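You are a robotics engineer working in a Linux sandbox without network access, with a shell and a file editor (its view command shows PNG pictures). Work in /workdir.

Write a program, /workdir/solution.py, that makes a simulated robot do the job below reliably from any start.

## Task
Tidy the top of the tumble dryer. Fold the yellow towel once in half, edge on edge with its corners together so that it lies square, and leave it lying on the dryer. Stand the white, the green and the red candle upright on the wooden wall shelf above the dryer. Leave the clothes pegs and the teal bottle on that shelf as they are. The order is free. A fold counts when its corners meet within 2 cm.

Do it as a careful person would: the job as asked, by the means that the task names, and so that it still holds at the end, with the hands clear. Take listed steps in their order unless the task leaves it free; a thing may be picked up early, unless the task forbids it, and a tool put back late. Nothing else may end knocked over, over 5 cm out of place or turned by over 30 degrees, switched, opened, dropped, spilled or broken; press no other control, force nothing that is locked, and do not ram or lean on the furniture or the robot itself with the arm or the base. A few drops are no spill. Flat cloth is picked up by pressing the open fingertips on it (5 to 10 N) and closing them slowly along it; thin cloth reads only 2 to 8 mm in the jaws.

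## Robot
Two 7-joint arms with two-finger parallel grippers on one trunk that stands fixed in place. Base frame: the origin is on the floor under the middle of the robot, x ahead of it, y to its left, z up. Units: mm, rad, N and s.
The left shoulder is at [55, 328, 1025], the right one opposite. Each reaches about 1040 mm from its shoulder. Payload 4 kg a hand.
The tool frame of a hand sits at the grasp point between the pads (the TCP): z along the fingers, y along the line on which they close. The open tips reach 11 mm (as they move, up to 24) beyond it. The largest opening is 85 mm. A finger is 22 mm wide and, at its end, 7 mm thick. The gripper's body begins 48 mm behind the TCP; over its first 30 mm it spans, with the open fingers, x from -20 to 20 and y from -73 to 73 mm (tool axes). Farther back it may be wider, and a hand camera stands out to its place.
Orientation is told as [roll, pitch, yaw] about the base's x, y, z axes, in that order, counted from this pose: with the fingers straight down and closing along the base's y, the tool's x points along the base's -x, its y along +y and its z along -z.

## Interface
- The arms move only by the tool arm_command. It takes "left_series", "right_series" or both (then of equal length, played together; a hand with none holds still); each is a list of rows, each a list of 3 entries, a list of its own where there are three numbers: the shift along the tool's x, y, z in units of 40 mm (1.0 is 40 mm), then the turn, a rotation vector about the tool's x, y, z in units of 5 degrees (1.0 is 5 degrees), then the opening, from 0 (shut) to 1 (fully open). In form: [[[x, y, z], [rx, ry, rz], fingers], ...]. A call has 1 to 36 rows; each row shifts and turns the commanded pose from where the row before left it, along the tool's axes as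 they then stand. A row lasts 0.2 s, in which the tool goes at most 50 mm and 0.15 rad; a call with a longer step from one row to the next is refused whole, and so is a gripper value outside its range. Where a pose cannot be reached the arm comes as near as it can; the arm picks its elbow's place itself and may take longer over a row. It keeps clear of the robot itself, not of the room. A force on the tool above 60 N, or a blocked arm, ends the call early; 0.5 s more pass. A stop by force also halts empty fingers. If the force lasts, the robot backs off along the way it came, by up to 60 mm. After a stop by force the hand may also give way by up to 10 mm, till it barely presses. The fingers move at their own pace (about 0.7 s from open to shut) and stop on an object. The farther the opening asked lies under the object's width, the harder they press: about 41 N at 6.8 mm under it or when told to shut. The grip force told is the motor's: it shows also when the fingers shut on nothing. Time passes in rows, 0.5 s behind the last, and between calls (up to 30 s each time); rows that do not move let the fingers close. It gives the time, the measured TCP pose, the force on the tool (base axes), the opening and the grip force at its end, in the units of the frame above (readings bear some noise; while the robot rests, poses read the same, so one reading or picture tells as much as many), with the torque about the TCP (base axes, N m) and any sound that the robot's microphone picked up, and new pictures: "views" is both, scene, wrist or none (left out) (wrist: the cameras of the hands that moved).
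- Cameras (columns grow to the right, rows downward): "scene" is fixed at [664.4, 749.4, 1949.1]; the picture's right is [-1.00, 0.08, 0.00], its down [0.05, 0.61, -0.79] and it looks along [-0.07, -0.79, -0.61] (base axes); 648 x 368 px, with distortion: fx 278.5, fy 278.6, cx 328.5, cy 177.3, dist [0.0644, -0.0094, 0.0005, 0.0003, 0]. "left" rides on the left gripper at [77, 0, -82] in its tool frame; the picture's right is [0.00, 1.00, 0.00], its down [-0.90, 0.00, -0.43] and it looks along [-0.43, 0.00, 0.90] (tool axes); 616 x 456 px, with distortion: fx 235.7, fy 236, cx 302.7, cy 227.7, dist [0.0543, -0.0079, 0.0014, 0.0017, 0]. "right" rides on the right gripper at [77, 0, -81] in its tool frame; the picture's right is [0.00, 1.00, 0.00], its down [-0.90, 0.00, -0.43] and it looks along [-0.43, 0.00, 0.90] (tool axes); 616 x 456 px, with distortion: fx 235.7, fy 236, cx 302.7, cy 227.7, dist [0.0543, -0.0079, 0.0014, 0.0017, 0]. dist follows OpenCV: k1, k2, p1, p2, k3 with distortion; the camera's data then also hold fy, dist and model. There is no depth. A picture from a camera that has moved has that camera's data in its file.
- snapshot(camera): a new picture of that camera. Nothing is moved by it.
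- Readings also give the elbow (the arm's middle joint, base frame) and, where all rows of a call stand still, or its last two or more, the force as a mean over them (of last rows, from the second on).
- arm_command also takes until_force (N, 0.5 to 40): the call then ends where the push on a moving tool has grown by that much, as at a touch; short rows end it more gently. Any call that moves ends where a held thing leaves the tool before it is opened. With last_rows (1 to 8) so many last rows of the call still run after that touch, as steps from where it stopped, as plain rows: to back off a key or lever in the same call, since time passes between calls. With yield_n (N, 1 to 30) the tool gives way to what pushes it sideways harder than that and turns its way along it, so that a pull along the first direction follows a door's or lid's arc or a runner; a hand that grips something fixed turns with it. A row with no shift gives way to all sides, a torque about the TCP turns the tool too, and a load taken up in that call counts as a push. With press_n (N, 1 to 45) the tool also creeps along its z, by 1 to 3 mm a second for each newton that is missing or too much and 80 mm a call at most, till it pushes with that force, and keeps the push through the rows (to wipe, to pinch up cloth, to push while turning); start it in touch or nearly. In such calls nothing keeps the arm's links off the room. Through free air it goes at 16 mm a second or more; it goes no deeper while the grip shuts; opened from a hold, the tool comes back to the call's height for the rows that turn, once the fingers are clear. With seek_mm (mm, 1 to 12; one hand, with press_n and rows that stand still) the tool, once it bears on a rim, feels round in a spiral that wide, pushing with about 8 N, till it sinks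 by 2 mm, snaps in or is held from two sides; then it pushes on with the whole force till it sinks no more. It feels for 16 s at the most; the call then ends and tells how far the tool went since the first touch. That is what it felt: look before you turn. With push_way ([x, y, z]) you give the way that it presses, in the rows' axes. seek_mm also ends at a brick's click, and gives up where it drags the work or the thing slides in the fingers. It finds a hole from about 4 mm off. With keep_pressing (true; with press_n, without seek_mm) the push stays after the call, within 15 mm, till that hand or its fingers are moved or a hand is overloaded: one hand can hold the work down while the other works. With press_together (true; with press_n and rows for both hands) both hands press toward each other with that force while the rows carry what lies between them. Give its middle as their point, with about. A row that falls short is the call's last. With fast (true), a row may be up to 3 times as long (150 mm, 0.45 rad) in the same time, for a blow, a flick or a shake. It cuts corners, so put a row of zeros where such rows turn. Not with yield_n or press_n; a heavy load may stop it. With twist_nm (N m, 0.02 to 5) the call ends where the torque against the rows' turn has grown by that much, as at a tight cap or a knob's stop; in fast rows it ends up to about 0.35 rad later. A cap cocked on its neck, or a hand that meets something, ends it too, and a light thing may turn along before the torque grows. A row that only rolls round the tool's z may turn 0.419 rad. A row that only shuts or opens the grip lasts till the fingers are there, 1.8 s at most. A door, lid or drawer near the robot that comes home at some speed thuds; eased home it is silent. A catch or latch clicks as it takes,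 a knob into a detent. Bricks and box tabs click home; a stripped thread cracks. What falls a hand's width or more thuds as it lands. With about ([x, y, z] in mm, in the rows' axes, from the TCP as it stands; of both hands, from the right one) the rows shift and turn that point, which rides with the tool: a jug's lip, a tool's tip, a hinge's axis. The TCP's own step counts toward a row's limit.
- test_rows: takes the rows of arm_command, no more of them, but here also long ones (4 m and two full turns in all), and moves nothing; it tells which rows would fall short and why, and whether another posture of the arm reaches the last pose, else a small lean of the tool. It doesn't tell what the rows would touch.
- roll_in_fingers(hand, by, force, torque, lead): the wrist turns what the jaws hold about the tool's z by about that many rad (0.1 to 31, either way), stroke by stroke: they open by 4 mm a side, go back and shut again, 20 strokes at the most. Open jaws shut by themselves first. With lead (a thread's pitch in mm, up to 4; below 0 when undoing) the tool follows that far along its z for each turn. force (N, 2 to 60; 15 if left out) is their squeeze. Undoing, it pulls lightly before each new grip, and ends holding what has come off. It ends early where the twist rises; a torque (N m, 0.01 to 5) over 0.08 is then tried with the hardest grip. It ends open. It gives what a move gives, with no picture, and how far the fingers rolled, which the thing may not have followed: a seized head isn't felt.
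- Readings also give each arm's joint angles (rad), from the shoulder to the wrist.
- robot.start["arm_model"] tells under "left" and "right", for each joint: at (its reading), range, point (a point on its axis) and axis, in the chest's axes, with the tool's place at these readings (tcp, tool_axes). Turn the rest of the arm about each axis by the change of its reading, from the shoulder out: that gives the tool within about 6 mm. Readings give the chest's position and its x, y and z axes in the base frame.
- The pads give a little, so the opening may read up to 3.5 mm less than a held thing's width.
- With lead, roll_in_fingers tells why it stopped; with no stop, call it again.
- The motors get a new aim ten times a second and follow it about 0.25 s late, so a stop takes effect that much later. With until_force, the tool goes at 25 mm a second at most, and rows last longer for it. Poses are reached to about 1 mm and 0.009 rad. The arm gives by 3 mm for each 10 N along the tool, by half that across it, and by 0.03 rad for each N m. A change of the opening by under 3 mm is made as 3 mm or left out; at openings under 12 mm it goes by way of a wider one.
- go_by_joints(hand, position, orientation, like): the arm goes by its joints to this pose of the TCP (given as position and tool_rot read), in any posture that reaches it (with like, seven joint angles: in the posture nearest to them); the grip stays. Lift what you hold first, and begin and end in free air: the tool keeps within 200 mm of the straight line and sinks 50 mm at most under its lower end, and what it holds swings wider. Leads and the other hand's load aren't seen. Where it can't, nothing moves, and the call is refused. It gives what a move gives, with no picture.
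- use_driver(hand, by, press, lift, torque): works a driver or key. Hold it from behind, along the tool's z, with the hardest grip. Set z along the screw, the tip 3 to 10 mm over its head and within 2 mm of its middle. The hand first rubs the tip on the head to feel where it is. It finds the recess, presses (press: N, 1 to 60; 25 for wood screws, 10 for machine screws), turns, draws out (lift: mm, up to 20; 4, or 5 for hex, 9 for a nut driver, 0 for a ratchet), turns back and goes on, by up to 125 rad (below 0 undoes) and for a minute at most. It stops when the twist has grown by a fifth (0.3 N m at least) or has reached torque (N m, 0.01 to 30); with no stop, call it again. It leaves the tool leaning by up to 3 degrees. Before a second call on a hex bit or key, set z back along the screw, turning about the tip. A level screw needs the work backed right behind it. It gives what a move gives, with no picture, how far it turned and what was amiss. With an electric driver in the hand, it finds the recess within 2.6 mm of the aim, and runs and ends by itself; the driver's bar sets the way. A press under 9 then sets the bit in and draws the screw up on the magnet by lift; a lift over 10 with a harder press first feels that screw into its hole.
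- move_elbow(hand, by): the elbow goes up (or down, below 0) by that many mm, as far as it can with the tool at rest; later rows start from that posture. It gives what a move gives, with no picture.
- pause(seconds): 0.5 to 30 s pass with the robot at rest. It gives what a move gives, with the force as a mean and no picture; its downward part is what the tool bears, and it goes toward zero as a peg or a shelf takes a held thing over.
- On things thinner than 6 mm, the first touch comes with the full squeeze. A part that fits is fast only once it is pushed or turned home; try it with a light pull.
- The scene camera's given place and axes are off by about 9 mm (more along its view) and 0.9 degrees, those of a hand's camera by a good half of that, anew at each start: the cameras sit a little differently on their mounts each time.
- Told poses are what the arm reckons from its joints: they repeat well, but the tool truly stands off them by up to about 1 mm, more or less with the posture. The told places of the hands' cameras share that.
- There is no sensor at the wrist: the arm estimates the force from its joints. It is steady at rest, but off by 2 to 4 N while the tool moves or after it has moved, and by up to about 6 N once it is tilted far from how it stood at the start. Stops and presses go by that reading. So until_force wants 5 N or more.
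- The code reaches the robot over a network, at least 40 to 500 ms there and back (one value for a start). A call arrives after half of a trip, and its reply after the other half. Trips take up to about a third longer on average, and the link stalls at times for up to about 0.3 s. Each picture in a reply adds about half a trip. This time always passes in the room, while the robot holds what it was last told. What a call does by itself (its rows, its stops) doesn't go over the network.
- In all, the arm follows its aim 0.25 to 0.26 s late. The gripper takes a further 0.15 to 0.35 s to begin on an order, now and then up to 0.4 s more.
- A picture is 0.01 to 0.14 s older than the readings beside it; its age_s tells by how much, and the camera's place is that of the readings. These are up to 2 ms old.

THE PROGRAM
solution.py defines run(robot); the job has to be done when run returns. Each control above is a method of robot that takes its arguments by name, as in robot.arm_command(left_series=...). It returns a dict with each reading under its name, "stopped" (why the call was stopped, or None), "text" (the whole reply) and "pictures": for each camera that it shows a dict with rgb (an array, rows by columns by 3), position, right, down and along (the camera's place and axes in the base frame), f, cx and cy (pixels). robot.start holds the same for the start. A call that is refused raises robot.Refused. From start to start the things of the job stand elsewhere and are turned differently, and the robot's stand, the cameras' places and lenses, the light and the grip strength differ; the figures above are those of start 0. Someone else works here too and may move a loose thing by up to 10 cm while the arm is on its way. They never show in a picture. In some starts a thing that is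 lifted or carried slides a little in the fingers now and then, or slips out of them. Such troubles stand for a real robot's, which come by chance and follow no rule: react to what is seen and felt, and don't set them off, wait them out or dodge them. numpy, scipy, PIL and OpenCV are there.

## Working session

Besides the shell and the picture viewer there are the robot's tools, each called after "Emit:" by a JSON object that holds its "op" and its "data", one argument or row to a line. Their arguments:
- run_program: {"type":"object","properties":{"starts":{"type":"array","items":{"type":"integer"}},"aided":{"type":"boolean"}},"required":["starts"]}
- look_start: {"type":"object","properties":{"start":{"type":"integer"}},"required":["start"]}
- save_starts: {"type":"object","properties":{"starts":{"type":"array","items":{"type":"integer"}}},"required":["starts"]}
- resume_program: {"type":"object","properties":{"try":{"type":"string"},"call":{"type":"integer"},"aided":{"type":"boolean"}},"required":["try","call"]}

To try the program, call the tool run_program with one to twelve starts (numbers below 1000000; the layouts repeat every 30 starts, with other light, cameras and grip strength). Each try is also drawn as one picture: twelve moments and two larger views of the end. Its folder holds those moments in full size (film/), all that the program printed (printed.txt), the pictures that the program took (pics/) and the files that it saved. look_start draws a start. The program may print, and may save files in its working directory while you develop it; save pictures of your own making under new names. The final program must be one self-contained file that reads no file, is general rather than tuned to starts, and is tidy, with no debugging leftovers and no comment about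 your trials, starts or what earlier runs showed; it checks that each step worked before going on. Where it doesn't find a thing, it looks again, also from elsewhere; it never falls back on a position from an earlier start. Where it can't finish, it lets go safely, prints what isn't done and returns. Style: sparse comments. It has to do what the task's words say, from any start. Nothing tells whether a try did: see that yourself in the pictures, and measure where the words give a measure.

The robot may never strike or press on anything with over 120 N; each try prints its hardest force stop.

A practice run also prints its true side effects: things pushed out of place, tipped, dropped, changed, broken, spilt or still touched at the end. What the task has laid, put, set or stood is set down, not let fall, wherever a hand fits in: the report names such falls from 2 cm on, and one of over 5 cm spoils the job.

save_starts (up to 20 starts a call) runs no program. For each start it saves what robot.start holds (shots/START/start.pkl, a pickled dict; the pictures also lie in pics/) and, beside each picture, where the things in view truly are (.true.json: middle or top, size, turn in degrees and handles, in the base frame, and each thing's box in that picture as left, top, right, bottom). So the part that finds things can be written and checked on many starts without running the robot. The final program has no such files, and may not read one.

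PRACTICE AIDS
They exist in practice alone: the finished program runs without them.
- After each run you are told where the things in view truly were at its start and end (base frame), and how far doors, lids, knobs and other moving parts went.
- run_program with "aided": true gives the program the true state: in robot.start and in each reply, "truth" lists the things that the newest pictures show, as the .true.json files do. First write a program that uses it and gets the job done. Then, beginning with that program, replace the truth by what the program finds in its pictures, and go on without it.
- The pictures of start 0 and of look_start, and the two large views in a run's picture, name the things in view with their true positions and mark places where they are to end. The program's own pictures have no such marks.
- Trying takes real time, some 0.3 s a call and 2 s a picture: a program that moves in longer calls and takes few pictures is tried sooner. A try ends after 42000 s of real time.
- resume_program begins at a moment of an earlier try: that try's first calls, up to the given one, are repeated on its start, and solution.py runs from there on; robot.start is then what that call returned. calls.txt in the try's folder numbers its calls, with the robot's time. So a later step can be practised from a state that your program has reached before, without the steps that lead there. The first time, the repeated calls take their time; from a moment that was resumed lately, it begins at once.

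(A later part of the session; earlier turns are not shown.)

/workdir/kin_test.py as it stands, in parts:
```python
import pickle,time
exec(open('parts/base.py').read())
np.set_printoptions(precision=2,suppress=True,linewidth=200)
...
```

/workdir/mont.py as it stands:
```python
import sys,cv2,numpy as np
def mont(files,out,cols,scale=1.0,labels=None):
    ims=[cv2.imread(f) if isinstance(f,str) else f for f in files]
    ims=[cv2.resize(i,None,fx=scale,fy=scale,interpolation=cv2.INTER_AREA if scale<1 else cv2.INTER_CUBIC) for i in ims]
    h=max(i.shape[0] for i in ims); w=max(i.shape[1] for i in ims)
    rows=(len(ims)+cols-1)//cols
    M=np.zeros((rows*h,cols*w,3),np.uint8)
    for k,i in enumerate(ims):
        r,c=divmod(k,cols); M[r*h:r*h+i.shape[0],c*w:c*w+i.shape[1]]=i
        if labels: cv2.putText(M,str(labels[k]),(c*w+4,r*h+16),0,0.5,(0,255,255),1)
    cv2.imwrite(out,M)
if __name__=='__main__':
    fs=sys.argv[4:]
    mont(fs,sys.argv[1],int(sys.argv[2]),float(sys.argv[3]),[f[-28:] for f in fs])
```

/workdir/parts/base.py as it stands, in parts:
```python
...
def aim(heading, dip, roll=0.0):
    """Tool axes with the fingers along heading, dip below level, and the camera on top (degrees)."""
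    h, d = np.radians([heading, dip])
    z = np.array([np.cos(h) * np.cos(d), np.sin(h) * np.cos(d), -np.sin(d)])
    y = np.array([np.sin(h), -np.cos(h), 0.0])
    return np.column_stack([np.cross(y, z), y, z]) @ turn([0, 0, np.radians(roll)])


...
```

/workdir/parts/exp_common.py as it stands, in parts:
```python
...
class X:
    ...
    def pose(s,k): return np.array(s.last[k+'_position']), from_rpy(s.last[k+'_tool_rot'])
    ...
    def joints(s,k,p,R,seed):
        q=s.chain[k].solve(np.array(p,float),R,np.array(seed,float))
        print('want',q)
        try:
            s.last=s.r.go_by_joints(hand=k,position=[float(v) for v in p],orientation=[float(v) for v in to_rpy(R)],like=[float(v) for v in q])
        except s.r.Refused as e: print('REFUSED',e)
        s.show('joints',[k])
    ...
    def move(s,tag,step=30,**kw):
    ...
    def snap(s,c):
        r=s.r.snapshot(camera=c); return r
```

Emit:
{"op": "run_program", "data": {
  "starts": [2],
  "aided": true
}}

```text
start 2: the program ran to its end; ended at 42 s after 10 calls; force stops 0; side effects: none; picture: runs/005_start2/film.png
truly, at the start (base frame, mm): face towel middle [550.0, -71.0, 853.0], its own corners [[376.0, 109.0, 853.0], [374.0, -235.0, 853.0], [715.0, -243.0, 853.0], [717.0, 100.0, 853.0]], 100% lying open; tumble dryer top top [585.0, -70.0, 850.0], turned -90.0 degrees; pillar candle middle [810.0, 165.0, 894.0], turned -126.0 degrees; laundry shelf top [800.0, -290.0, 1450.0], turned -90.0 degrees; pillar candle middle [819.0, -275.0, 894.0], turned 24.0 degrees; pillar candle middle [769.0, -59.0, 894.0], turned 117.0 degrees; tumble dryer start button middle [294.0, -325.0, 760.0], slid to -0.0 (shut 0.0, open 2.0); tumble dryer power button middle [294.0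, -220.0, 760.0], slid to -0.0 (shut 0.0, open 2.0); tumble dryer water tank middle [368.0, 118.0, 768.0], slid to 0.0 (shut 0.0, open 200.0)
truly, at the end (base frame, mm): face towel middle [627.0, -96.0, 858.0], its own corners [[448.0, -92.0, 853.0], [731.0, -231.0, 856.0], [718.0, -243.0, 854.0], [696.0, 96.0, 853.0]], 58% lying open; pillar candle middle [810.0, 165.0, 894.0], turned -126.0 degrees; laundry shelf top [800.0, -290.0, 1450.0], turned -90.0 degrees; pillar candle middle [819.0, -275.0, 894.0], turned 24.0 degrees; pillar candle middle [769.0, -59.0, 894.0], turned 117.0 degrees; tumble dryer water tank middle [368.0, 118.0, 768.0], slid to 0.0 (shut 0.0, open 200.0); tumble dryer program dial middle [286.0, -65.0, 776.0], turned to -0.0 degrees (shut 0.0, open 315.0)
truly, parts that move: tumble dryer start button slides from 0 (shut) to 2 (open) mm: -0 at the start, -0 to -0 on the way, -0 at the end; tumble dryer power button slides from 0 (shut) to 2 (open) mm: -0 at the start, -0 to -0 on the way, -0 at the end; tumble dryer water tank slides from 0 (shut) to 200 (open) mm: 0 at the start, 0 to 0 on the way, 0 at the end; tumble dryer program dial turns from 0 (shut) to 315 (open) degrees: -0 at the start, -0 to -0 on the way, -0 at the end
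 877.9] [0.002, 0.002, -3.135] F [-0.1, 1.3, 7.0] w 4.1 28.9 q [0.25, 0.346, -0.136, 2.068, 0.073, 0.731, -0.424] None
   towel ([[374.0, 87.0, 851.0], [372.0, -211.0, 852.0], [701.0, -248.0, 853.0], [713.0, 96.0, 853.0]], 863.0, 0.99)
lift left t 28.4 [394.6, 82.6, 896.3] [0.003, -0.005, 3.14] F [-1.2, -0.3, 0.5] w 0.0 23.4 q [0.492, 0.442, -0.188, 1.831, 0.098, 0.881, -0.724] stopped in row 4 (left hand): the held thing left the tool; the commanded pose is now the measured one
lift right t 28.4 [391.3, -208.6, 896.6] [0.004, 0.0, 3.141] F [1.3, 0.1, 0.9] w 4.1 29.1 q [0.241, 0.316, -0.136, 2.03, 0.063, 0.801, -0.415] stopped in row 4 (left hand): the held thing left the tool; the commanded pose is now the measured one
   towel ([[372.0, 90.0, 853.0], [377.0, -214.0, 865.0], [701.0, -248.0, 854.0], [711.0, 95.0, 853.0]], 881.0, 1.0)
arc left t 32.0 [549.4, 82.6, 1010.3] [0.0, 0.26, -3.14] F [-2.2, -0.3, 1.2] w 0.0 23.6 q [0.469, 0.445, -0.11, 1.438, 0.215, 1.049, -0.653] None
arc right t 32.0 [547.5, -208.0, 1009.6] [0.0, 0.258, -3.138] F [0.9, 0.2, 1.3] w 4.1 28.7 q [0.22, 0.326, -0.091, 1.62, 0.129, 0.951, -0.363] None
   towel ([[393.0, -26.0, 853.0], [542.0, -213.0, 976.0], [709.0, -247.0, 854.0], [699.0, 97.0, 853.0]], 1000.0, 0.71)
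arc left t 35.8 [690.0, 81.5, 889.6] [0.002, 0.7, -3.14] F [-1.9, 1.2, 1.5] w 0.0 23.2 q [0.703, 0.712, 0.291, 1.648, 0.679, 0.239, -1.159] None
arc right t 35.8 [687.4, -208.3, 890.9] [0.0, 0.7, 3.14] F [-1.8, -0.5, 3.6] w 4.1 28.3 q [0.48, 0.625, 0.302, 1.836, 0.497, 0.028, -0.789] None
   towel ([[448.0, -92.0, 853.0], [694.0, -213.0, 859.0], [716.0, -246.0, 854.0], [696.0, 96.0, 853.0]], 896.0, 0.58)
open left t 39.0 [689.6, 81.4, 889.9] [0.002, 0.7, -3.142] F [-1.9, 1.2, 1.3] w 42.5 0.0 q [0.705, 0.71, 0.291, 1.649, 0.679, 0.237, -1.159] None
open right t 39.0 [687.8, -207.8, 890.9] [0.0, 0.7, 3.14] F [0.0, 0.5, 2.4] w 42.5 0.1 q [0.482, 0.627, 0.304, 1.834, 0.497, 0.031, -0.789] None
   towel ([[448.0, -92.0, 853.0], [696.0, -210.0, 864.0], [718.0, -243.0, 854.0], [696.0, 96.0, 853.0]], 883.0, 0.58)
up left t 41.5 [638.9, 82.1, 999.7] [0.002, 0.7, 3.141] F [-1.8, 1.2, 1.2] w 42.5 0.1 q [0.702, 0.457, 0.183, 1.672, 0.611, 0.483, -1.031] None
up right t 41.5 [636.1, -208.2, 999.6] [0.0, 0.7, 3.14] F [-0.1, -0.5, 2.6] w 42.5 0.1 q [0.447, 0.342, 0.178, 1.861, 0.464, 0.3, -0.702] None
   towel ([[448.0, -92.0, 853.0], [731.0, -231.0, 856.0], [718.0, -243.0, 854.0], [696.0, 96.0, 853.0]], 880.0, 0.58)
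144.31476378440857
```

```bash
cd /workdir; head -16 runs/005_start2/printed.txt | cut -c1-150; ls runs/005_start2/pics/*.png | tr '\n' ' ' | sed 's/runs.005_start2.pics.//g'; python3 - <<'E'
import glob,cv2
from mont import mont
fs=sorted(glob.glob('runs/005_start2/pics/*right.png'))[2:]+sorted(glob.glob('runs/005_start2/pics/*left.png'))[2:6]
mont([cv2.imread(f)[120:400,130:490] for f in fs],'v/a.png',4,1.2,[f[-13:] for f in fs])
E
```

```text
[[ 376.  109.  853.]
 [ 374. -235.  853.]
 [ 715. -243.  853.]
 [ 717.  100.  853.]]
want [ 0.24  0.16 -0.13  1.85  0.02  1.14 -0.38]
joints right t 7.2 [386.9, -207.8, 1000.1] [-0.002, 0.002, 3.14] F [0.0, -1.4, 3.4] w 85.2 0.1 q [0.223, 0.155, -0.148, 1.848, 0.024, 1.138, -0.382] N
want [ 0.5   0.3  -0.19  1.66  0.06  1.19 -0.7 ]
joints left t 14.0 [388.5, 81.8, 1000.1] [-0.002, 0.0, -3.138] F [-1.6, 0.5, 1.7] w 85.2 0.0 q [0.489, 0.302, -0.208, 1.66, 0.068, 1.189, -0.716] None
down left t 16.3 [390.1, 81.9, 881.6] [-0.003, -0.002, 3.14] F [-2.7, 0.2, 2.3] w 42.5 0.0 q [0.51, 0.459, -0.183, 1.861, 0.11, 0.834, -0.749] None
down right t 16.3 [387.1, -208.2, 880.9] [0.0, 0.0, 3.139] F [2.0, -1.0, 1.4] w 42.5 0.1 q [0.246, 0.339, -0.136, 2.066, 0.066, 0.742, -0.426] None
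press left t 18.9 [389.9, 81.6, 876.1] [-0.001, 0.0, 3.142] F [-2.8, 0.9, 6.8] w 42.5 0.3 q [0.511, 0.468, -0.182, 1.869, 0.113, 0.815, -0.75] None
press right t 18.9 [387.0, -208.0, 875.1] [-0.002, 0.004, 3.139] F [0.8, -0.8, 5.7] w 42.5 0.1 q [0.248, 0.347, -0.134, 2.077, 0.07, 0.716, -0.429] No
pinch left t 27.0 [390.0, 81.0, 877.2] [0.003, 0.007, 3.138] F [-1.7, -1.9, 6.6] w 0.0 23.0 q [0.511, 0.463, -0.182, 1.874, 0.113, 0.806, -0.749] None
pinch right t 27.0 [388.0, -207.2, 877.9] [0.002, 0.002, -3.135] F [-0.1, 1.3, 7.0] w 4.1 28.9 q [0.25, 0.346, -0.136, 2.068, 0.073, 0.731, -0.424] No
   towel ([[374.0, 87.0, 851.0], [372.0, -211.0, 852.0], [701.0, -248.0, 853.0], [713.0, 96.0, 853.0]], 863.0, 0.99)
lift left t 28.4 [394.6, 82.6, 896.3] [0.003, -0.005, 3.14] F [-1.2, -0.3, 0.5] w 0.0 23.4 q [0.492, 0.442, -0.188, 1.831, 0.098, 0.881, -0.724] stopp
000_left.png 000_right.png 000_scene.png 005_left.png 005_right.png 005_scene.png 006_left.png 006_right.png 007_left.png 007_right.png 009_left.png 009_right.png 009_scene.png 010_left.png 010_right.png 010_scene.png 011_left.png 011_right.png 011_scene.png 012_left.png 012_right.png 013_left.png 013_right.png 013_scene.png 
```

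View /workdir/v/a.png

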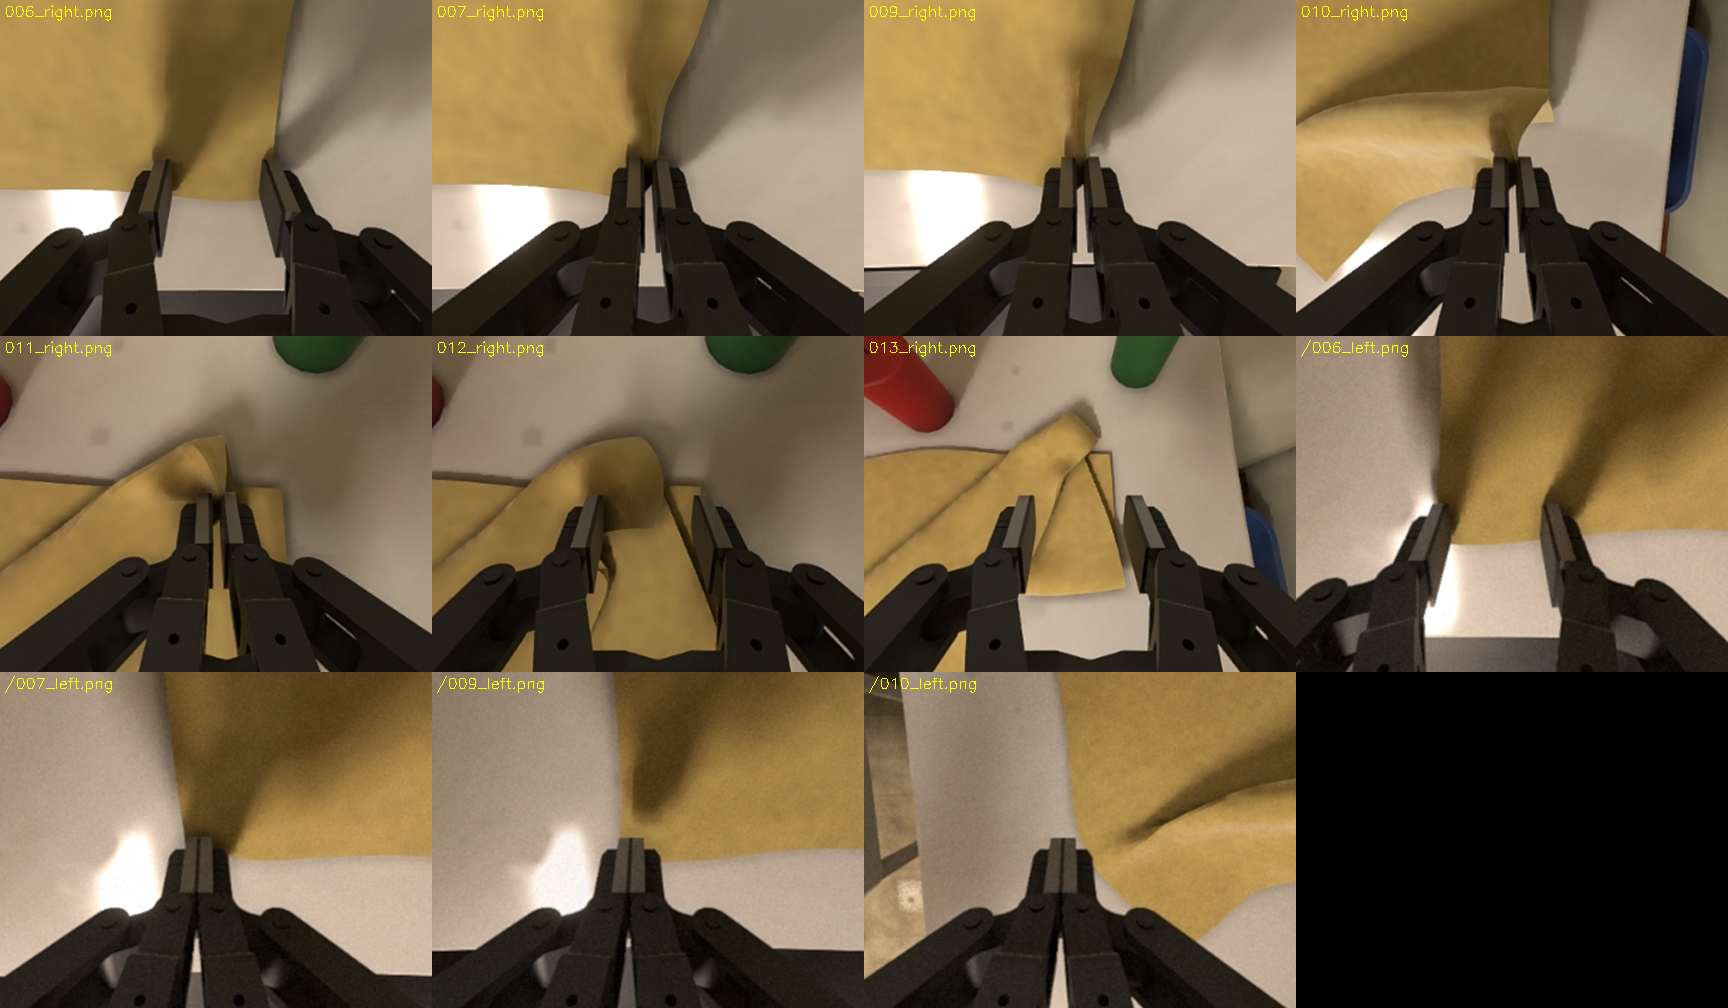

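```bash
cd /workdir; cat > keys.py <<'E'
import json,sys
def key(s): return tuple(round(v) for v in json.load(open(f'shots/{s}/pics/000_scene.json'))['position'])
E
cat > exp3.py <<'E'
def towel(r):
    for t in r.get('truth',[]):
        if t['name']=='face towel': return t
def tw(r):
    t=towel(r); print('   towel',t and (t['own_corners'],t['top_z'],t['lies_open']))
def run(robot):
    import sys
    P=PAR[tuple(round(v) for v in robot.start['pictures']['scene']['position'])]; print(P)
    x=X(robot)
    t0=time.time()
    c=np.array(towel(robot.start)['own_corners'])
    w=P['w']; e=P['e']; side=P['side']
    s0=e+w
    L=c[0]+[e+w/2,-side,0]; R=c[1]+[e+w/2,side,0]
    z=lambda p,h: np.array([p[0],p[1],850+h])
    DL=lambda d:aim(0,d,-90); DR=lambda d:aim(0,d,90)
    x.joints('right',z(R,150),DR(90),[0,0.2,0,1.8,0,1.1,0])
    x.joints('left',z(L,150),DL(90),[0,0.2,0,1.8,0,1.1,0])
    g=w/85
    x.move('down',left=[(z(L,29),DL(90),g,6)],right=[(z(R,29),DR(90),g,6)])
    x.move('press',left=[(None,None,g,6)],right=[(None,None,g,6)],press_n=P['f'],views='wrist')
    n=int(w/5)
    sh=np.array([w/2*P['follow'],0,0])
    x.move('pinch',left=[(x.pose('left')[0]+sh,None,0.0,n),(None,None,0,2)],right=[(x.pose('right')[0]+sh,None,0.0,n),(None,None,0,2)],press_n=P['f'],views='wrist')
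    tw(x.last)
    L=L+sh; R=R+sh
    x.move('lift',left=[(z(L,70)+[10,0,0],DL(90),0,4)],right=[(z(R,70)+[10,0,0],DR(90),0,4)],views='wrist')
    tw(x.last)
    if x.last['stopped'] or min(x.last['left_gripper_width'],x.last['right_gripper_width'])<1: 
        print('RESULT pinch failed',P,x.last['left_gripper_width'],x.last['right_gripper_width']); return
    c=np.array(towel(x.last)['own_corners'])
    dip=P['dip']
    def path(a,b,D):
        way=[]
        for t in np.linspace(0.2,1,17):
            h=(b[0]-a[0])/2*np.sin(np.pi*t)+8*t
            p=a+(b-a)*(1-np.cos(np.pi*t))/2
            Q=D(90+(dip-90)*(t-0.2)/0.8)
            way.append((z(p,h+2)-24*Q[:,2],Q,0,1))
        return way
    x.move('arc',left=path(L,c[3]+[-s0,-side,0],DL),right=path(R,c[2]+[-s0,side,0],DR),views='both')
    tw(x.last)
    x.move('open',left=[(None,None,0.4,4)],right=[(None,None,0.4,4)],views='wrist')
    tw(x.last)
    x.move('up',left=[(x.pose('left')[0]+[20,0,50],None,None,5),(x.pose('left')[0]+[-40,0,160],None,None,5)],right=[(x.pose('right')[0]+[20,0,50],None,None,5),(x.pose('right')[0]+[-40,0,160],None,None,5)],views='both')
    tw(x.last)
    c=np.array(towel(x.last)['own_corners'])
    print(time.time()-t0)
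    print('RESULT',P,c[0]-c[3],c[1]-c[2])
E
cat > mk3.py <<'E'
from keys import key
b=dict(w=45,e=8,side=18,f=7,follow=1,dip=60)
PAR={2:dict(b),4:dict(b,w=60),5:dict(b,w=60,follow=0),6:dict(b,w=35)}
open('solution.py','w').write(open('parts/base.py').read()+open('parts/exp_common.py').read()+'PAR='+repr({key(s):p for s,p in PAR.items()})+'\n'+open('exp3.py').read())
E
python3 mk3.py
```

```text
(no output)
```

Emit:
{"op": "run_program", "data": {
  "starts": [2,4,5,6],
  "aided": true
}}

```text
start 2: the program ran to its end; ended at 23 s after 6 calls; force stops 0; side effects: dry towel is still touched; picture: runs/006_start2/film.png
truly, at the start (base frame, mm): face towel middle [550.0, -71.0, 853.0], its own corners [[376.0, 109.0, 853.0], [374.0, -235.0, 853.0], [715.0, -243.0, 853.0], [717.0, 100.0, 853.0]], 100% lying open; tumble dryer top top [585.0, -70.0, 850.0], turned -90.0 degrees; pillar candle middle [810.0, 165.0, 894.0], turned -126.0 degrees; laundry shelf top [800.0, -290.0, 1450.0], turned -90.0 degrees; pillar candle middle [819.0, -275.0, 894.0], turned 24.0 degrees; pillar candle middle [769.0, -59.0, 894.0], turned 117.0 degrees; tumble dryer start button middle [294.0, -325.0, 760.0], slid to -0.0 (shut 0.0, open 2.0); tumble dryer power button middle [294.0, -220.0, 760.0], slid to -0.0 (shut 0.0, open 2.0); tumble dryer water tank middle [368.0, 118.0, 768.0], slid to 0.0 (shut 0.0, open 200.0)
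truly, at the end (base frame, mm): face towel middle [550.0, -66.0, 854.0], its own corners [[436.0, 110.0, 880.0], [366.0, -208.0, 853.0], [705.0, -246.0, 853.0], [717.0, 98.0, 853.0]], 98% lying open; tumble dryer top top [585.0, -70.0, 850.0], turned -90.0 degrees; pillar candle middle [810.0, 165.0, 894.0], turned -126.0 degrees; laundry shelf top [800.0, -290.0, 1450.0], turned -90.0 degrees; pillar candle middle [819.0, -275.0, 894.0], turned 24.0 degrees; pillar candle middle [769.0, -59.0, 894.0], turned 117.0 degrees; tumble dryer water tank middle [368.0, 118.0, 768.0], slid to 0.0 (shut 0.0, open 200.0); tumble dryer program dial middle [286.0, -65.0, 776.0], turned to -0.0 degrees (shut 0.0, open 315.0)
truly, parts that move: tumble dryer start button slides from 0 (shut) to 2 (open) mm: -0 at the start, -0 to -0 on the way, -0 at the end; tumble dryer power button slides from 0 (shut) to 2 (open) mm: -0 at the start, -0 to -0 on the way, -0 at the end; tumble dryer water tank slides from 0 (shut) to 200 (open) mm: 0 at the start, 0 to 0 on the way, 0 at the end; tumble dryer program dial turns from 0 (shut) to 315 (open) degrees: -0 at the start, -0 to -0 on the way, -0 at the end
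{'w': 45, 'e': 8, 'side': 18, 'f': 7, 'follow': 1, 'dip': 60}
want [ 0.38  0.18  0.09  1.82 -0.02  1.15 -1.86]
joints right t 6.6 [404.3, -216.9, 999.7] [0.0, -0.002, 1.569] F [0.2, -1.6, 3.7] w 85.2 0.1 q [0.342, 0.18, 0.035, 1.815, -0.007, 1.145, -1.876] None
want [ 0.65  0.31  0.07  1.64 -0.02  1.19 -2.15]
joints left t 13.9 [406.5, 90.9, 1000.6] [0.003, -0.004, -1.569] F [-2.2, 0.7, 1.6] w 85.2 0.0 q [0.637, 0.305, 0.049, 1.642, -0.017, 1.189, -2.155] None
down left t 15.8 [406.3, 91.5, 878.0] [-0.003, 0.005, -1.569] F [-2.5, -0.5, 1.6] w 45.1 0.0 q [0.639, 0.469, 0.051, 1.845, -0.026, 0.834, -2.147] None
down right t 15.8 [404.1, -217.8, 878.1] [0.0, 0.002, 1.569] F [1.1, 0.7, 2.4] w 45.1 0.1 q [0.375, 0.36, 0.08, 2.037, -0.04, 0.749, -1.843] None
press left t 17.7 [406.1, 91.3, 875.2] [0.0, 0.005, -1.569] F [-2.6, 0.3, 6.6] w 45.6 0.5 q [0.639, 0.471, 0.052, 1.85, -0.026, 0.822, -2.147] None
press right t 17.7 [404.4, -217.8, 874.9] [-0.004, 0.0, 1.569] F [1.3, 0.6, 6.4] w 45.1 0.6 q [0.375, 0.365, 0.08, 2.042, -0.042, 0.733, -1.841] None
pinch left t 21.3 [428.2, 90.2, 877.8] [0.003, -0.003, -1.576] F [-3.2, -1.4, 7.6] w 8.9 29.0 q [0.609, 0.497, 0.052, 1.792, -0.033, 0.848, -2.108] None
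pinch right t 21.3 [426.0, -216.8, 876.7] [0.0, -0.003, 1.578] F [-1.4, -0.1, 7.7] w 0.0 23.6 q [0.354, 0.401, 0.08, 1.972, -0.049, 0.77, -1.81] None
   towel ([[423.0, 108.0, 852.0], [390.0, -223.0, 853.0], [708.0, -246.0, 853.0], [716.0, 98.0, 853.0]], 869.0, 0.98)
lift left t 22.7 [436.4, 92.4, 904.3] [-0.007, 0.004, -1.569] F [-1.1, -0.1, 1.3] w 4.1 15.0 q [0.602, 0.476, 0.061, 1.724, -0.033, 0.949, -2.101] stopped in row 3 (right hand): the held thing left the tool; the commanded pose is now the measured one
lift right t 22.7 [433.8, -217.4, 904.5] [0.0, 0.005, 1.569] F [-0.1, 0.8, 1.3] w 0.0 23.8 q [0.365, 0.367, 0.094, 1.909, -0.037, 0.869, -1.826] stopped in row 3 (right hand): the held thing left the tool; the commanded pose is now the measured one
   towel ([[435.0, 110.0, 880.0], [366.0, -208.0, 853.0], [705.0, -246.0, 853.0], [717.0, 98.0, 853.0]], 890.0, 0.98)
RESULT pinch failed {'w': 45, 'e': 8, 'side': 18, 'f': 7, 'follow': 1, 'dip': 60} 4.1 0.0

start 4: the program ran to its end; ended at 36 s after 9 calls; force stops 0; side effects: none; picture: runs/006_start4/film.png
truly, at the start (base frame, mm): face towel middle [550.0, -71.0, 853.0], its own corners [[376.0, 109.0, 853.0], [374.0, -235.0, 853.0], [715.0, -243.0, 853.0], [717.0, 100.0, 853.0]], 100% lying open; tumble dryer top top [585.0, -70.0, 850.0], turned -90.0 degrees; pillar candle middle [799.0, 194.0, 894.0], turned -104.0 degrees; laundry shelf top [800.0, -290.0, 1450.0], turned -90.0 degrees; pillar candle middle [768.0, -297.0, 894.0], turned 139.0 degrees; pillar candle middle [774.0, -70.0, 894.0], turned -43.0 degrees; tumble dryer water tank middle [368.0, 118.0, 768.0], slid to 0.0 (shut 0.0, open 200.0)
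truly, at the end (base frame, mm): face towel middle [620.0, -74.0, 857.0], its own corners [[624.0, 101.0, 864.0], [623.0, -241.0, 867.0], [694.0, -241.0, 854.0], [690.0, 101.0, 853.0]], 49% lying open; pillar candle middle [799.0, 194.0, 894.0], turned -104.0 degrees; laundry shelf top [800.0, -290.0, 1450.0], turned -90.0 degrees; pillar candle middle [768.0, -297.0, 894.0], turned 139.0 degrees; pillar candle middle [774.0, -70.0, 894.0], turned -43.0 degrees; tumble dryer water tank middle [368.0, 118.0, 768.0], slid to 0.0 (shut 0.0, open 200.0); tumble dryer program dial middle [286.0, -65.0, 776.0], turned to -0.0 degrees (shut 0.0, open 315.0)
truly, parts that move: tumble dryer water tank slides from 0 (shut) to 200 (open) mm: 0 at the start, 0 to 0 on the way, 0 at the end; tumble dryer program dial turns from 0 (shut) to 315 (open) degrees: -0 at the start, -0 to -0 on the way, -0 at the end
, 91.2, 873.4] [0.0, 0.004, -1.574] F [0.2, -0.6, 4.9] w 60.4 0.6 q [0.653, 0.487, 0.086, 1.831, -0.051, 0.827, -2.11] None
press right t 18.0 [411.7, -216.5, 872.2] [-0.003, 0.0, 1.571] F [-1.6, -2.3, 5.2] w 60.4 0.1 q [0.377, 0.384, 0.087, 2.025, -0.047, 0.733, -1.833] None
pinch left t 21.9 [443.4, 90.8, 878.3] [0.004, -0.004, -1.578] F [-4.8, -2.0, 7.0] w 7.1 3.6 q [0.616, 0.52, 0.087, 1.749, -0.058, 0.869, -2.066] None
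pinch right t 21.9 [441.6, -215.8, 877.7] [0.002, -0.003, 1.574] F [-3.7, -1.7, 7.3] w 7.7 4.4 q [0.351, 0.428, 0.089, 1.923, -0.058, 0.794, -1.796] None
   towel ([[424.0, 108.0, 852.0], [421.0, -232.0, 853.0], [711.0, -243.0, 853.0], [712.0, 101.0, 853.0]], 874.0, 0.93)
lift left t 23.8 [455.1, 91.7, 917.2] [0.003, 0.005, -1.569] F [-0.5, -2.0, 0.6] w 7.1 3.6 q [0.613, 0.485, 0.103, 1.658, -0.051, 1.0, -2.068] None
lift right t 23.8 [452.3, -217.3, 917.2] [0.0, -0.004, 1.564] F [-0.7, -0.5, -1.6] w 6.8 2.9 q [0.351, 0.379, 0.103, 1.836, -0.051, 0.927, -1.801] None
   towel ([[448.0, 108.0, 872.0], [444.0, -233.0, 871.0], [711.0, -243.0, 853.0], [712.0, 101.0, 853.0]], 913.0, 0.86)
arc left t 28.2 [634.2, 82.1, 887.0] [0.529, -0.007, -1.569] F [0.7, -0.1, 11.5] w 7.1 4.0 q [0.737, 0.648, 0.321, 1.669, 0.154, 0.386, -2.227] None
arc right t 28.2 [633.3, -223.9, 887.1] [-0.537, -0.004, 1.575] F [0.5, -0.3, 9.8] w 7.1 3.1 q [0.393, 0.543, 0.213, 1.869, 0.037, 0.215, -1.843] None
   towel ([[630.0, 99.0, 856.0], [627.0, -238.0, 862.0], [703.0, -242.0, 854.0], [699.0, 100.0, 853.0]], 889.0, 0.5)
open left t 32.3 [634.8, 81.2, 890.9] [0.538, -0.01, -1.571] F [-1.9, 0.6, 2.6] w 34.0 0.0 q [0.742, 0.642, 0.328, 1.674, 0.154, 0.379, -2.227] None
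open right t 32.3 [633.3, -224.2, 890.4] [-0.544, -0.007, 1.572] F [-0.7, -0.5, 2.4] w 34.0 0.1 q [0.394, 0.536, 0.215, 1.874, 0.035, 0.209, -1.84] None
   towel ([[619.0, 98.0, 858.0], [616.0, -238.0, 862.0], [692.0, -242.0, 854.0], [689.0, 100.0, 853.0]], 876.0, 0.48)
up left t 35.4 [595.1, 81.8, 1039.2] [0.516, 0.002, -1.571] F [-1.4, -0.7, -0.2] w 33.7 0.0 q [0.806, 0.396, 0.337, 1.532, 0.175, 0.789, -2.189] None
up right t 35.4 [594.4, -222.7, 1041.1] [-0.523, 0.003, 1.572] F [-0.1, -0.9, 0.4] w 33.7 0.1 q [0.489, 0.251, 0.272, 1.728, 0.089, 0.663, -1.866] None
   towel ([[624.0, 101.0, 864.0], [623.0, -241.0, 867.0], [694.0, -241.0, 854.0], [690.0, 101.0, 853.0]], 875.0, 0.49)
120.06570243835449
RESULT {'w': 60, 'e': 8, 'side': 18, 'f': 7, 'follow': 1, 'dip': 60} [-66.   0.  11.] [-71.   0.  13.]

start 5: the program ran to its end; ended at 40 s after 9 calls; force stops 0; side effects: none; picture: runs/006_start5/film.png
truly, at the start (base frame, mm): face towel middle [550.0, -71.0, 853.0], its own corners [[376.0, 109.0, 853.0], [374.0, -235.0, 853.0], [715.0, -243.0, 853.0], [717.0, 100.0, 853.0]], 100% lying open; tumble dryer top top [585.0, -70.0, 850.0], turned -90.0 degrees; pillar candle middle [773.0, 200.0, 894.0], turned -4.0 degrees; laundry shelf top [800.0, -290.0, 1450.0], turned -90.0 degrees; pillar candle middle [774.0, -287.0, 894.0], turned 76.0 degrees; pillar candle middle [787.0, -119.0, 894.0], turned 64.0 degrees; tumble dryer start button middle [294.0, -325.0, 760.0], slid to -0.0 (shut 0.0, open 2.0); tumble dryer water tank middle [368.0, 118.0, 768.0], slid to 0.0 (shut 0.0, open 200.0)
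truly, at the end (base frame, mm): face towel middle [611.0, -74.0, 858.0], its own corners [[631.0, 100.0, 870.0], [603.0, -240.0, 869.0], [675.0, -243.0, 854.0], [689.0, 98.0, 853.0]], 48% lying open; tumble dryer top top [585.0, -70.0, 850.0], turned -90.0 degrees; pillar candle middle [773.0, 200.0, 894.0], turned -4.0 degrees; laundry shelf top [800.0, -290.0, 1450.0], turned -90.0 degrees; pillar candle middle [774.0, -287.0, 894.0], turned 76.0 degrees; pillar candle middle [787.0, -119.0, 894.0], turned 64.0 degrees; tumble dryer water tank middle [368.0, 118.0, 768.0], slid to 0.0 (shut 0.0, open 200.0)
truly, parts that move: tumble dryer start button slides from 0 (shut) to 2 (open) mm: -0 at the start, -0 to -0 on the way, -0 at the end; tumble dryer water tank slides from 0 (shut) to 200 (open) mm: 0 at the start, 0 to 0 on the way, 0 at the end; tumble dryer program dial turns from 0 (shut) to 315 (open) degrees: -0 at the start, -0 to -0 on the way, -0 at the end
7.3 [414.8, 91.4, 873.2] [0.005, 0.005, -1.572] F [-0.8, 0.3, 6.2] w 60.4 0.2 q [0.654, 0.485, 0.084, 1.836, -0.044, 0.82, -2.119] None
press right t 17.3 [412.5, -217.5, 871.8] [-0.002, 0.002, 1.569] F [2.1, 1.3, 6.2] w 60.4 0.6 q [0.36, 0.386, 0.068, 2.021, -0.035, 0.735, -1.843] None
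pinch left t 27.0 [415.8, 90.8, 878.0] [0.009, 0.002, -1.569] F [1.7, -1.1, 6.9] w 6.8 6.7 q [0.654, 0.476, 0.087, 1.829, -0.045, 0.833, -2.121] None
pinch right t 27.0 [413.5, -216.8, 877.6] [-0.002, 0.002, 1.569] F [2.6, -0.6, 6.7] w 6.4 6.1 q [0.361, 0.377, 0.072, 2.011, -0.035, 0.754, -1.843] None
   towel ([[398.0, 108.0, 852.0], [393.0, -233.0, 853.0], [689.0, -244.0, 853.0], [691.0, 100.0, 853.0]], 873.0, 0.94)
lift left t 28.4 [422.8, 92.0, 917.7] [-0.003, 0.002, -1.569] F [1.0, -1.9, 0.3] w 6.4 6.4 q [0.642, 0.433, 0.093, 1.745, -0.047, 0.969, -2.105] None
lift right t 28.4 [420.3, -218.2, 917.9] [0.0, 0.002, 1.578] F [0.1, 3.3, -2.3] w 6.0 4.5 q [0.36, 0.318, 0.077, 1.93, -0.028, 0.894, -1.833] None
   towel ([[416.0, 108.0, 872.0], [413.0, -234.0, 872.0], [688.0, -244.0, 854.0], [690.0, 100.0, 853.0]], 913.0, 0.87)
arc left t 32.5 [610.4, 77.4, 885.9] [0.536, -0.012, -1.578] F [-1.3, -2.8, 7.9] w 6.4 6.0 q [0.785, 0.618, 0.339, 1.745, 0.195, 0.342, -2.288] None
arc right t 32.5 [611.6, -226.0, 888.5] [-0.543, -0.005, 1.569] F [0.9, 2.7, 10.1] w 6.4 5.6 q [0.417, 0.504, 0.227, 1.944, 0.08, 0.173, -1.895] None
   towel ([[608.0, 90.0, 856.0], [604.0, -238.0, 863.0], [685.0, -241.0, 854.0], [690.0, 101.0, 853.0]], 893.0, 0.49)
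open left t 36.8 [610.3, 76.3, 888.1] [0.543, -0.014, -1.582] F [-0.2, -0.9, 2.3] w 34.4 0.0 q [0.794, 0.613, 0.346, 1.752, 0.197, 0.333, -2.29] None
open right t 36.8 [611.8, -224.7, 891.7] [-0.553, -0.01, 1.571] F [1.8, 4.4, 2.5] w 34.0 0.1 q [0.421, 0.497, 0.23, 1.953, 0.075, 0.164, -1.894] None
   towel ([[605.0, 90.0, 856.0], [593.0, -236.0, 862.0], [675.0, -243.0, 854.0], [686.0, 100.0, 853.0]], 887.0, 0.47)
up left t 39.5 [573.4, 79.3, 1040.7] [0.522, -0.002, -1.573] F [-0.6, 0.6, 0.5] w 34.0 0.2 q [0.852, 0.353, 0.344, 1.595, 0.213, 0.773, -2.243] None
up right t 39.5 [572.8, -225.7, 1040.1] [-0.525, -0.004, 1.569] F [0.9, 3.9, -0.7] w 34.0 0.1 q [0.485, 0.202, 0.251, 1.794, 0.12, 0.644, -1.902] None
   towel ([[631.0, 100.0, 870.0], [603.0, -240.0, 869.0], [675.0, -243.0, 854.0], [689.0, 98.0, 853.0]], 878.0, 0.48)
143.6565990447998
RESULT {'w': 60, 'e': 8, 'side': 18, 'f': 7, 'follow': 0, 'dip': 60} [-58.   2.  17.] [-72.   3.  15.]

start 6: the program ran to its end; ended at 38 s after 9 calls; force stops 0; side effects: none; picture: runs/006_start6/film.png
truly, at the start (base frame, mm): face towel middle [550.0, -121.0, 853.0], its own corners [[376.0, 59.0, 853.0], [374.0, -285.0, 853.0], [715.0, -293.0, 853.0], [717.0, 50.0, 853.0]], 100% lying open; tumble dryer top top [585.0, -120.0, 850.0], turned -90.0 degrees; pillar candle middle [821.0, 130.0, 894.0], turned -163.0 degrees; laundry shelf top [800.0, -340.0, 1450.0], turned -90.0 degrees; pillar candle middle [827.0, -284.0, 894.0], turned -46.0 degrees; pillar candle middle [815.0, -69.0, 894.0], turned -146.0 degrees; tumble dryer power button middle [294.0, -270.0, 760.0], slid to -0.0 (shut 0.0, open 2.0); tumble dryer program dial middle [286.0, -115.0, 776.0], turned to -0.0 degrees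 (shut 0.0, open 315.0); tumble dryer water tank middle [368.0, 68.0, 768.0], slid to 0.0 (shut 0.0, open 200.0)
truly, at the end (base frame, mm): face towel middle [649.0, -121.0, 858.0], its own corners [[666.0, 53.0, 866.0], [668.0, -276.0, 871.0], [714.0, -290.0, 854.0], [708.0, 53.0, 853.0]], 47% lying open; tumble dryer top top [585.0, -120.0, 850.0], turned -90.0 degrees; pillar candle middle [821.0, 130.0, 894.0], turned -163.0 degrees; laundry shelf top [800.0, -340.0, 1450.0], turned -90.0 degrees; pillar candle middle [827.0, -284.0, 894.0], turned -46.0 degrees; pillar candle middle [815.0, -69.0, 894.0], turned -146.0 degrees; tumble dryer water tank middle [368.0, 68.0, 768.0], slid to 0.0 (shut 0.0, open 200.0); clothes peg middle [789.0, 36.0, 1455.0], turned -2.0 degrees
truly, parts that move: tumble dryer power button slides from 0 (shut) to 2 (open) mm: -0 at the start, -0 to -0 on the way, -0 at the end; tumble dryer program dial turns from 0 (shut) to 315 (open) degrees: -0 at the start, -0 to -0 on the way, -0 at the end; tumble dryer water tank slides from 0 (shut) to 200 (open) mm: 0 at the start, 0 to 0 on the way, 0 at the end
.5, 876.8] [0.005, -0.007, -1.571] F [-1.2, -1.2, 6.3] w 35.1 0.1 q [0.759, 0.513, 0.089, 1.768, -0.061, 0.853, -2.213] None
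press right t 18.5 [400.0, -267.3, 876.3] [-0.004, -0.002, 1.569] F [-2.0, 1.0, 7.4] w 34.8 0.1 q [0.26, 0.332, 0.105, 2.093, -0.052, 0.716, -1.695] None
pinch left t 21.7 [420.0, 38.9, 877.5] [0.011, -0.005, -1.571] F [-1.3, -2.3, 6.6] w 3.5 28.1 q [0.742, 0.539, 0.094, 1.717, -0.059, 0.878, -2.196] None
pinch right t 21.7 [416.7, -266.2, 877.8] [-0.004, -0.002, 1.571] F [-1.8, 3.0, 7.7] w 11.3 28.3 q [0.253, 0.36, 0.106, 2.039, -0.058, 0.744, -1.682] None
   towel ([[419.0, 58.0, 852.0], [389.0, -278.0, 853.0], [715.0, -293.0, 853.0], [717.0, 50.0, 853.0]], 869.0, 0.99)
lift left t 23.9 [428.5, 42.1, 916.3] [-0.004, -0.003, -1.571] F [-0.1, -3.4, -2.2] w 3.5 28.0 q [0.724, 0.499, 0.099, 1.635, -0.063, 1.011, -2.175] None
lift right t 23.9 [427.4, -266.9, 917.4] [0.005, 0.002, 1.573] F [-0.8, 4.7, 0.3] w 10.7 27.8 q [0.258, 0.312, 0.117, 1.941, -0.045, 0.895, -1.688] None
   towel ([[427.0, 61.0, 890.0], [416.0, -271.0, 866.0], [713.0, -293.0, 853.0], [717.0, 50.0, 853.0]], 905.0, 0.94)
arc left t 28.7 [662.9, 31.0, 884.2] [0.529, -0.003, -1.57] F [-1.2, -3.4, 3.1] w 3.2 27.8 q [0.77, 0.749, 0.316, 1.47, 0.134, 0.501, -2.258] None
arc right t 28.7 [659.4, -274.9, 885.0] [-0.53, 0.004, 1.573] F [-2.2, 5.1, 6.7] w 10.4 27.7 q [0.222, 0.572, 0.145, 1.806, -0.066, 0.239, -1.627] None
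   towel ([[676.0, 50.0, 860.0], [667.0, -274.0, 856.0], [718.0, -290.0, 853.0], [717.0, 51.0, 853.0]], 877.0, 0.45)
open left t 33.8 [663.3, 30.7, 886.8] [0.529, -0.003, -1.569] F [-0.1, -0.7, 2.7] w 34.8 0.1 q [0.77, 0.745, 0.318, 1.466, 0.134, 0.508, -2.257] None
open right t 33.8 [659.2, -274.9, 887.1] [-0.534, 0.002, 1.572] F [-1.9, 2.3, 4.8] w 34.5 0.2 q [0.222, 0.569, 0.145, 1.808, -0.07, 0.237, -1.627] None
   towel ([[667.0, 49.0, 859.0], [664.0, -274.0, 863.0], [712.0, -290.0, 854.0], [706.0, 52.0, 853.0]], 879.0, 0.46)
up left t 37.2 [622.6, 32.3, 1039.2] [0.524, 0.005, -1.569] F [0.8, -0.7, -0.8] w 33.9 0.2 q [0.836, 0.511, 0.34, 1.353, 0.152, 0.862, -2.218] None
up right t 37.2 [619.8, -275.0, 1040.9] [-0.527, 0.005, 1.572] F [-0.8, 3.1, 2.0] w 33.9 0.1 q [0.311, 0.281, 0.229, 1.688, -0.009, 0.654, -1.67] None
   towel ([[666.0, 53.0, 866.0], [668.0, -276.0, 871.0], [714.0, -290.0, 854.0], [708.0, 53.0, 853.0]], 882.0, 0.47)
139.8971779346466
RESULT {'w': 35, 'e': 8, 'side': 18, 'f': 7, 'follow': 1, 'dip': 60} [-42.   0.  13.] [-46.  14.  17.]
```

```bash
cd /workdir; cat > vw.py <<'E'
import glob,cv2,sys
from mont import mont
# vw.py dir cam from to cols scale [crop]
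d,cam,a,b,cols,sc=sys.argv[1:7]
fs=sorted(glob.glob(f'runs/{d}/pics/*{cam}.png'))[int(a):int(b)]
crop=[int(v) for v in sys.argv[7].split(',')] if len(sys.argv)>7 else [0,1000,0,1000]
mont([cv2.imread(f)[crop[0]:crop[1],crop[2]:crop[3]] for f in fs],'v/a.png',int(cols),float(sc),[f[-13:] for f in fs])
E
python3 vw.py 006_start4 right 1 9 3 0.9 0,400,30,600
```

```text
(no output)
```

View /workdir/v/a.png

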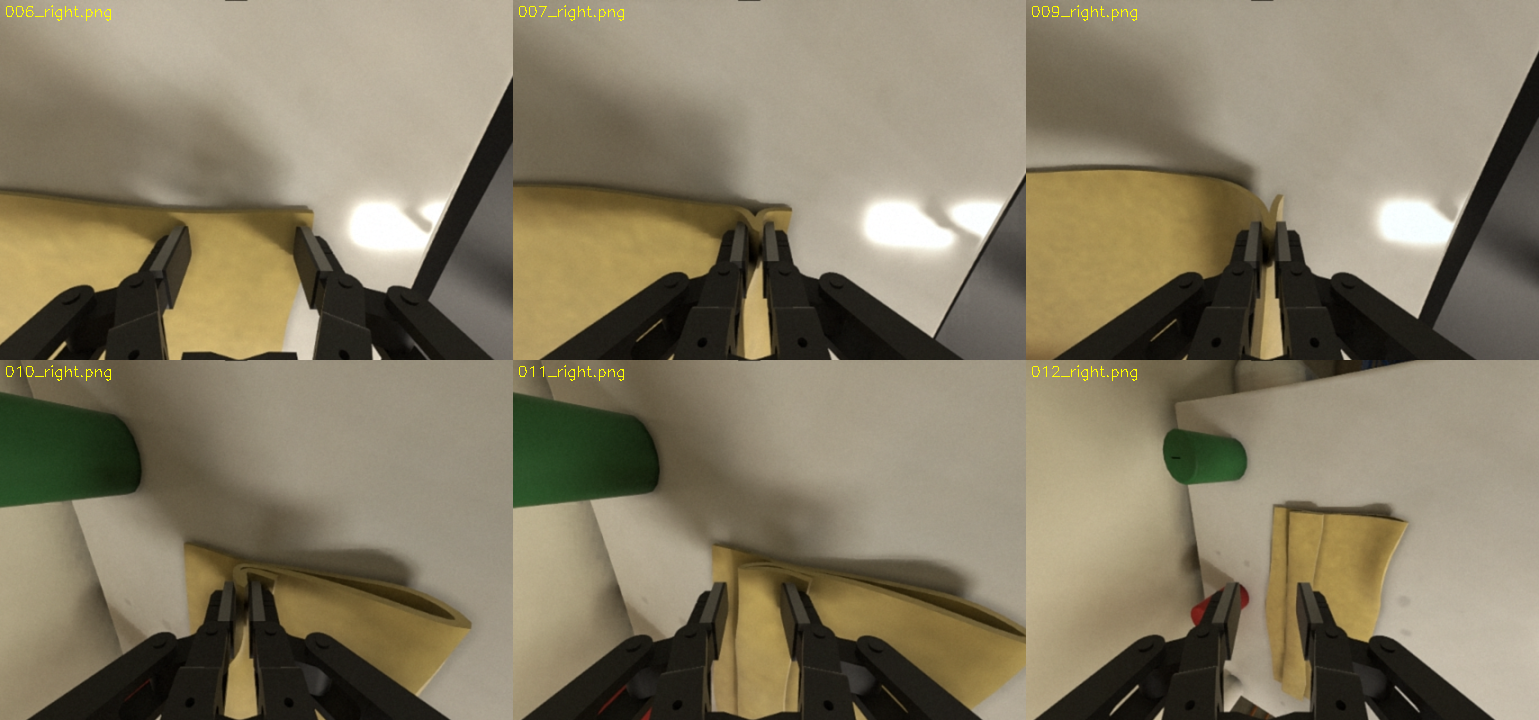

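```bash
cd /workdir; cat > exp3.py <<'E'
import builtins
LOG=open('log.txt','w')
def print(*a): builtins.print(*a,file=LOG,flush=True)
def towel(r):
    for t in r.get('truth',[]):
        if t['name']=='face towel': return t
def tw(r):
    t=towel(r); print('   towel',t and (t['own_corners'],t['top_z'],t['lies_open']))
def run(robot):
    P=PAR[tuple(round(v) for v in robot.start['pictures']['scene']['position'])]; print(P)
    x=X(robot)
    t0=time.time()
    c=np.array(towel(robot.start)['own_corners'])
    w=P['w']; side=P['side']
    L=(c[0]+c[3])/2+[0,-side,0]; R=(c[1]+c[2])/2+[0,side,0]
    z=lambda p,h: np.array([p[0],p[1],850+h])
    DL=lambda d:aim(0,d,90); DR=lambda d:aim(0,d,-90)
    x.joints('right',z(R,150),DR(90),[0,0.2,0,1.8,0,1.1,0])
    x.joints('left',z(L,150),DL(90),[0,0.2,0,1.8,0,1.1,0])
    x.snap('left'); x.snap('right')
    g=w/85
    x.move('down',left=[(z(L,28),DL(90),g,6)],right=[(z(R,28),DR(90),g,6)])
    x.move('press',left=[(None,None,g,6)],right=[(None,None,g,6)],press_n=P['f'],views='wrist')
    n=int(w/5)
    x.move('pinch',left=[(None,None,0.0,n),(None,None,0,2)],right=[(None,None,0.0,n),(None,None,0,2)],press_n=P['f'],views='wrist')
    tw(x.last)
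    def both(pts):
        a={}
        for k,p,D in (('left',L,DL),('right',R,DR)):
            a[k]=[(z(p+[dx,0,0],h)-24*D(d)[:,2],D(d),0,n) for dx,h,d,n in pts]
        return a
    x.move('lift',**both([(0,40,90,3)]),views='wrist')
    tw(x.last)
    if x.last['stopped'] or min(x.last['left_gripper_width'],x.last['right_gripper_width'])<1: 
        builtins.print('RESULT pinch failed',P,x.last['left_gripper_width'],x.last['right_gripper_width']); return
    dip=P['dip']
    x.move('up',**both([(40,130,80,5),(110,185,dip,6)]),views='both')
    tw(x.last)
    x.move('lay',**both([(100,155,dip,3),(60,135,dip,4),(0,70,dip,7)]),views='both')
    tw(x.last)
    x.move('lay',**both([(-70,P['end'],dip,8)]),views='wrist')
    tw(x.last)
    x.move('open',left=[(None,None,0.35,4)],right=[(None,None,0.35,4)],views='wrist')
    tw(x.last)
    x.move('up',**{k:[(x.pose(k)[0]-50*x.pose(k)[1][:,2],None,None,4),(x.pose(k)[0]+[60,0,160],None,None,5)] for k in ('left','right')},views='both')
    tw(x.last)
    c=np.array(towel(x.last)['own_corners'])
    builtins.print('RESULT',P,c[0]-c[3],c[1]-c[2],towel(x.last)['top_z'],time.time()-t0)
E
cat > mk3.py <<'E'
from keys import key
b=dict(w=60,side=20,f=7,dip=65,end=18)
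PAR={2:dict(b),4:dict(b,w=70),5:dict(b,w=50,end=25),6:dict(b,dip=75,side=28)}
open('solution.py','w').write(open('parts/base.py').read()+open('parts/exp_common.py').read()+'PAR='+repr({key(s):p for s,p in PAR.items()})+'\n'+open('exp3.py').read())
E
python3 mk3.py
```

```text
(no output)
```

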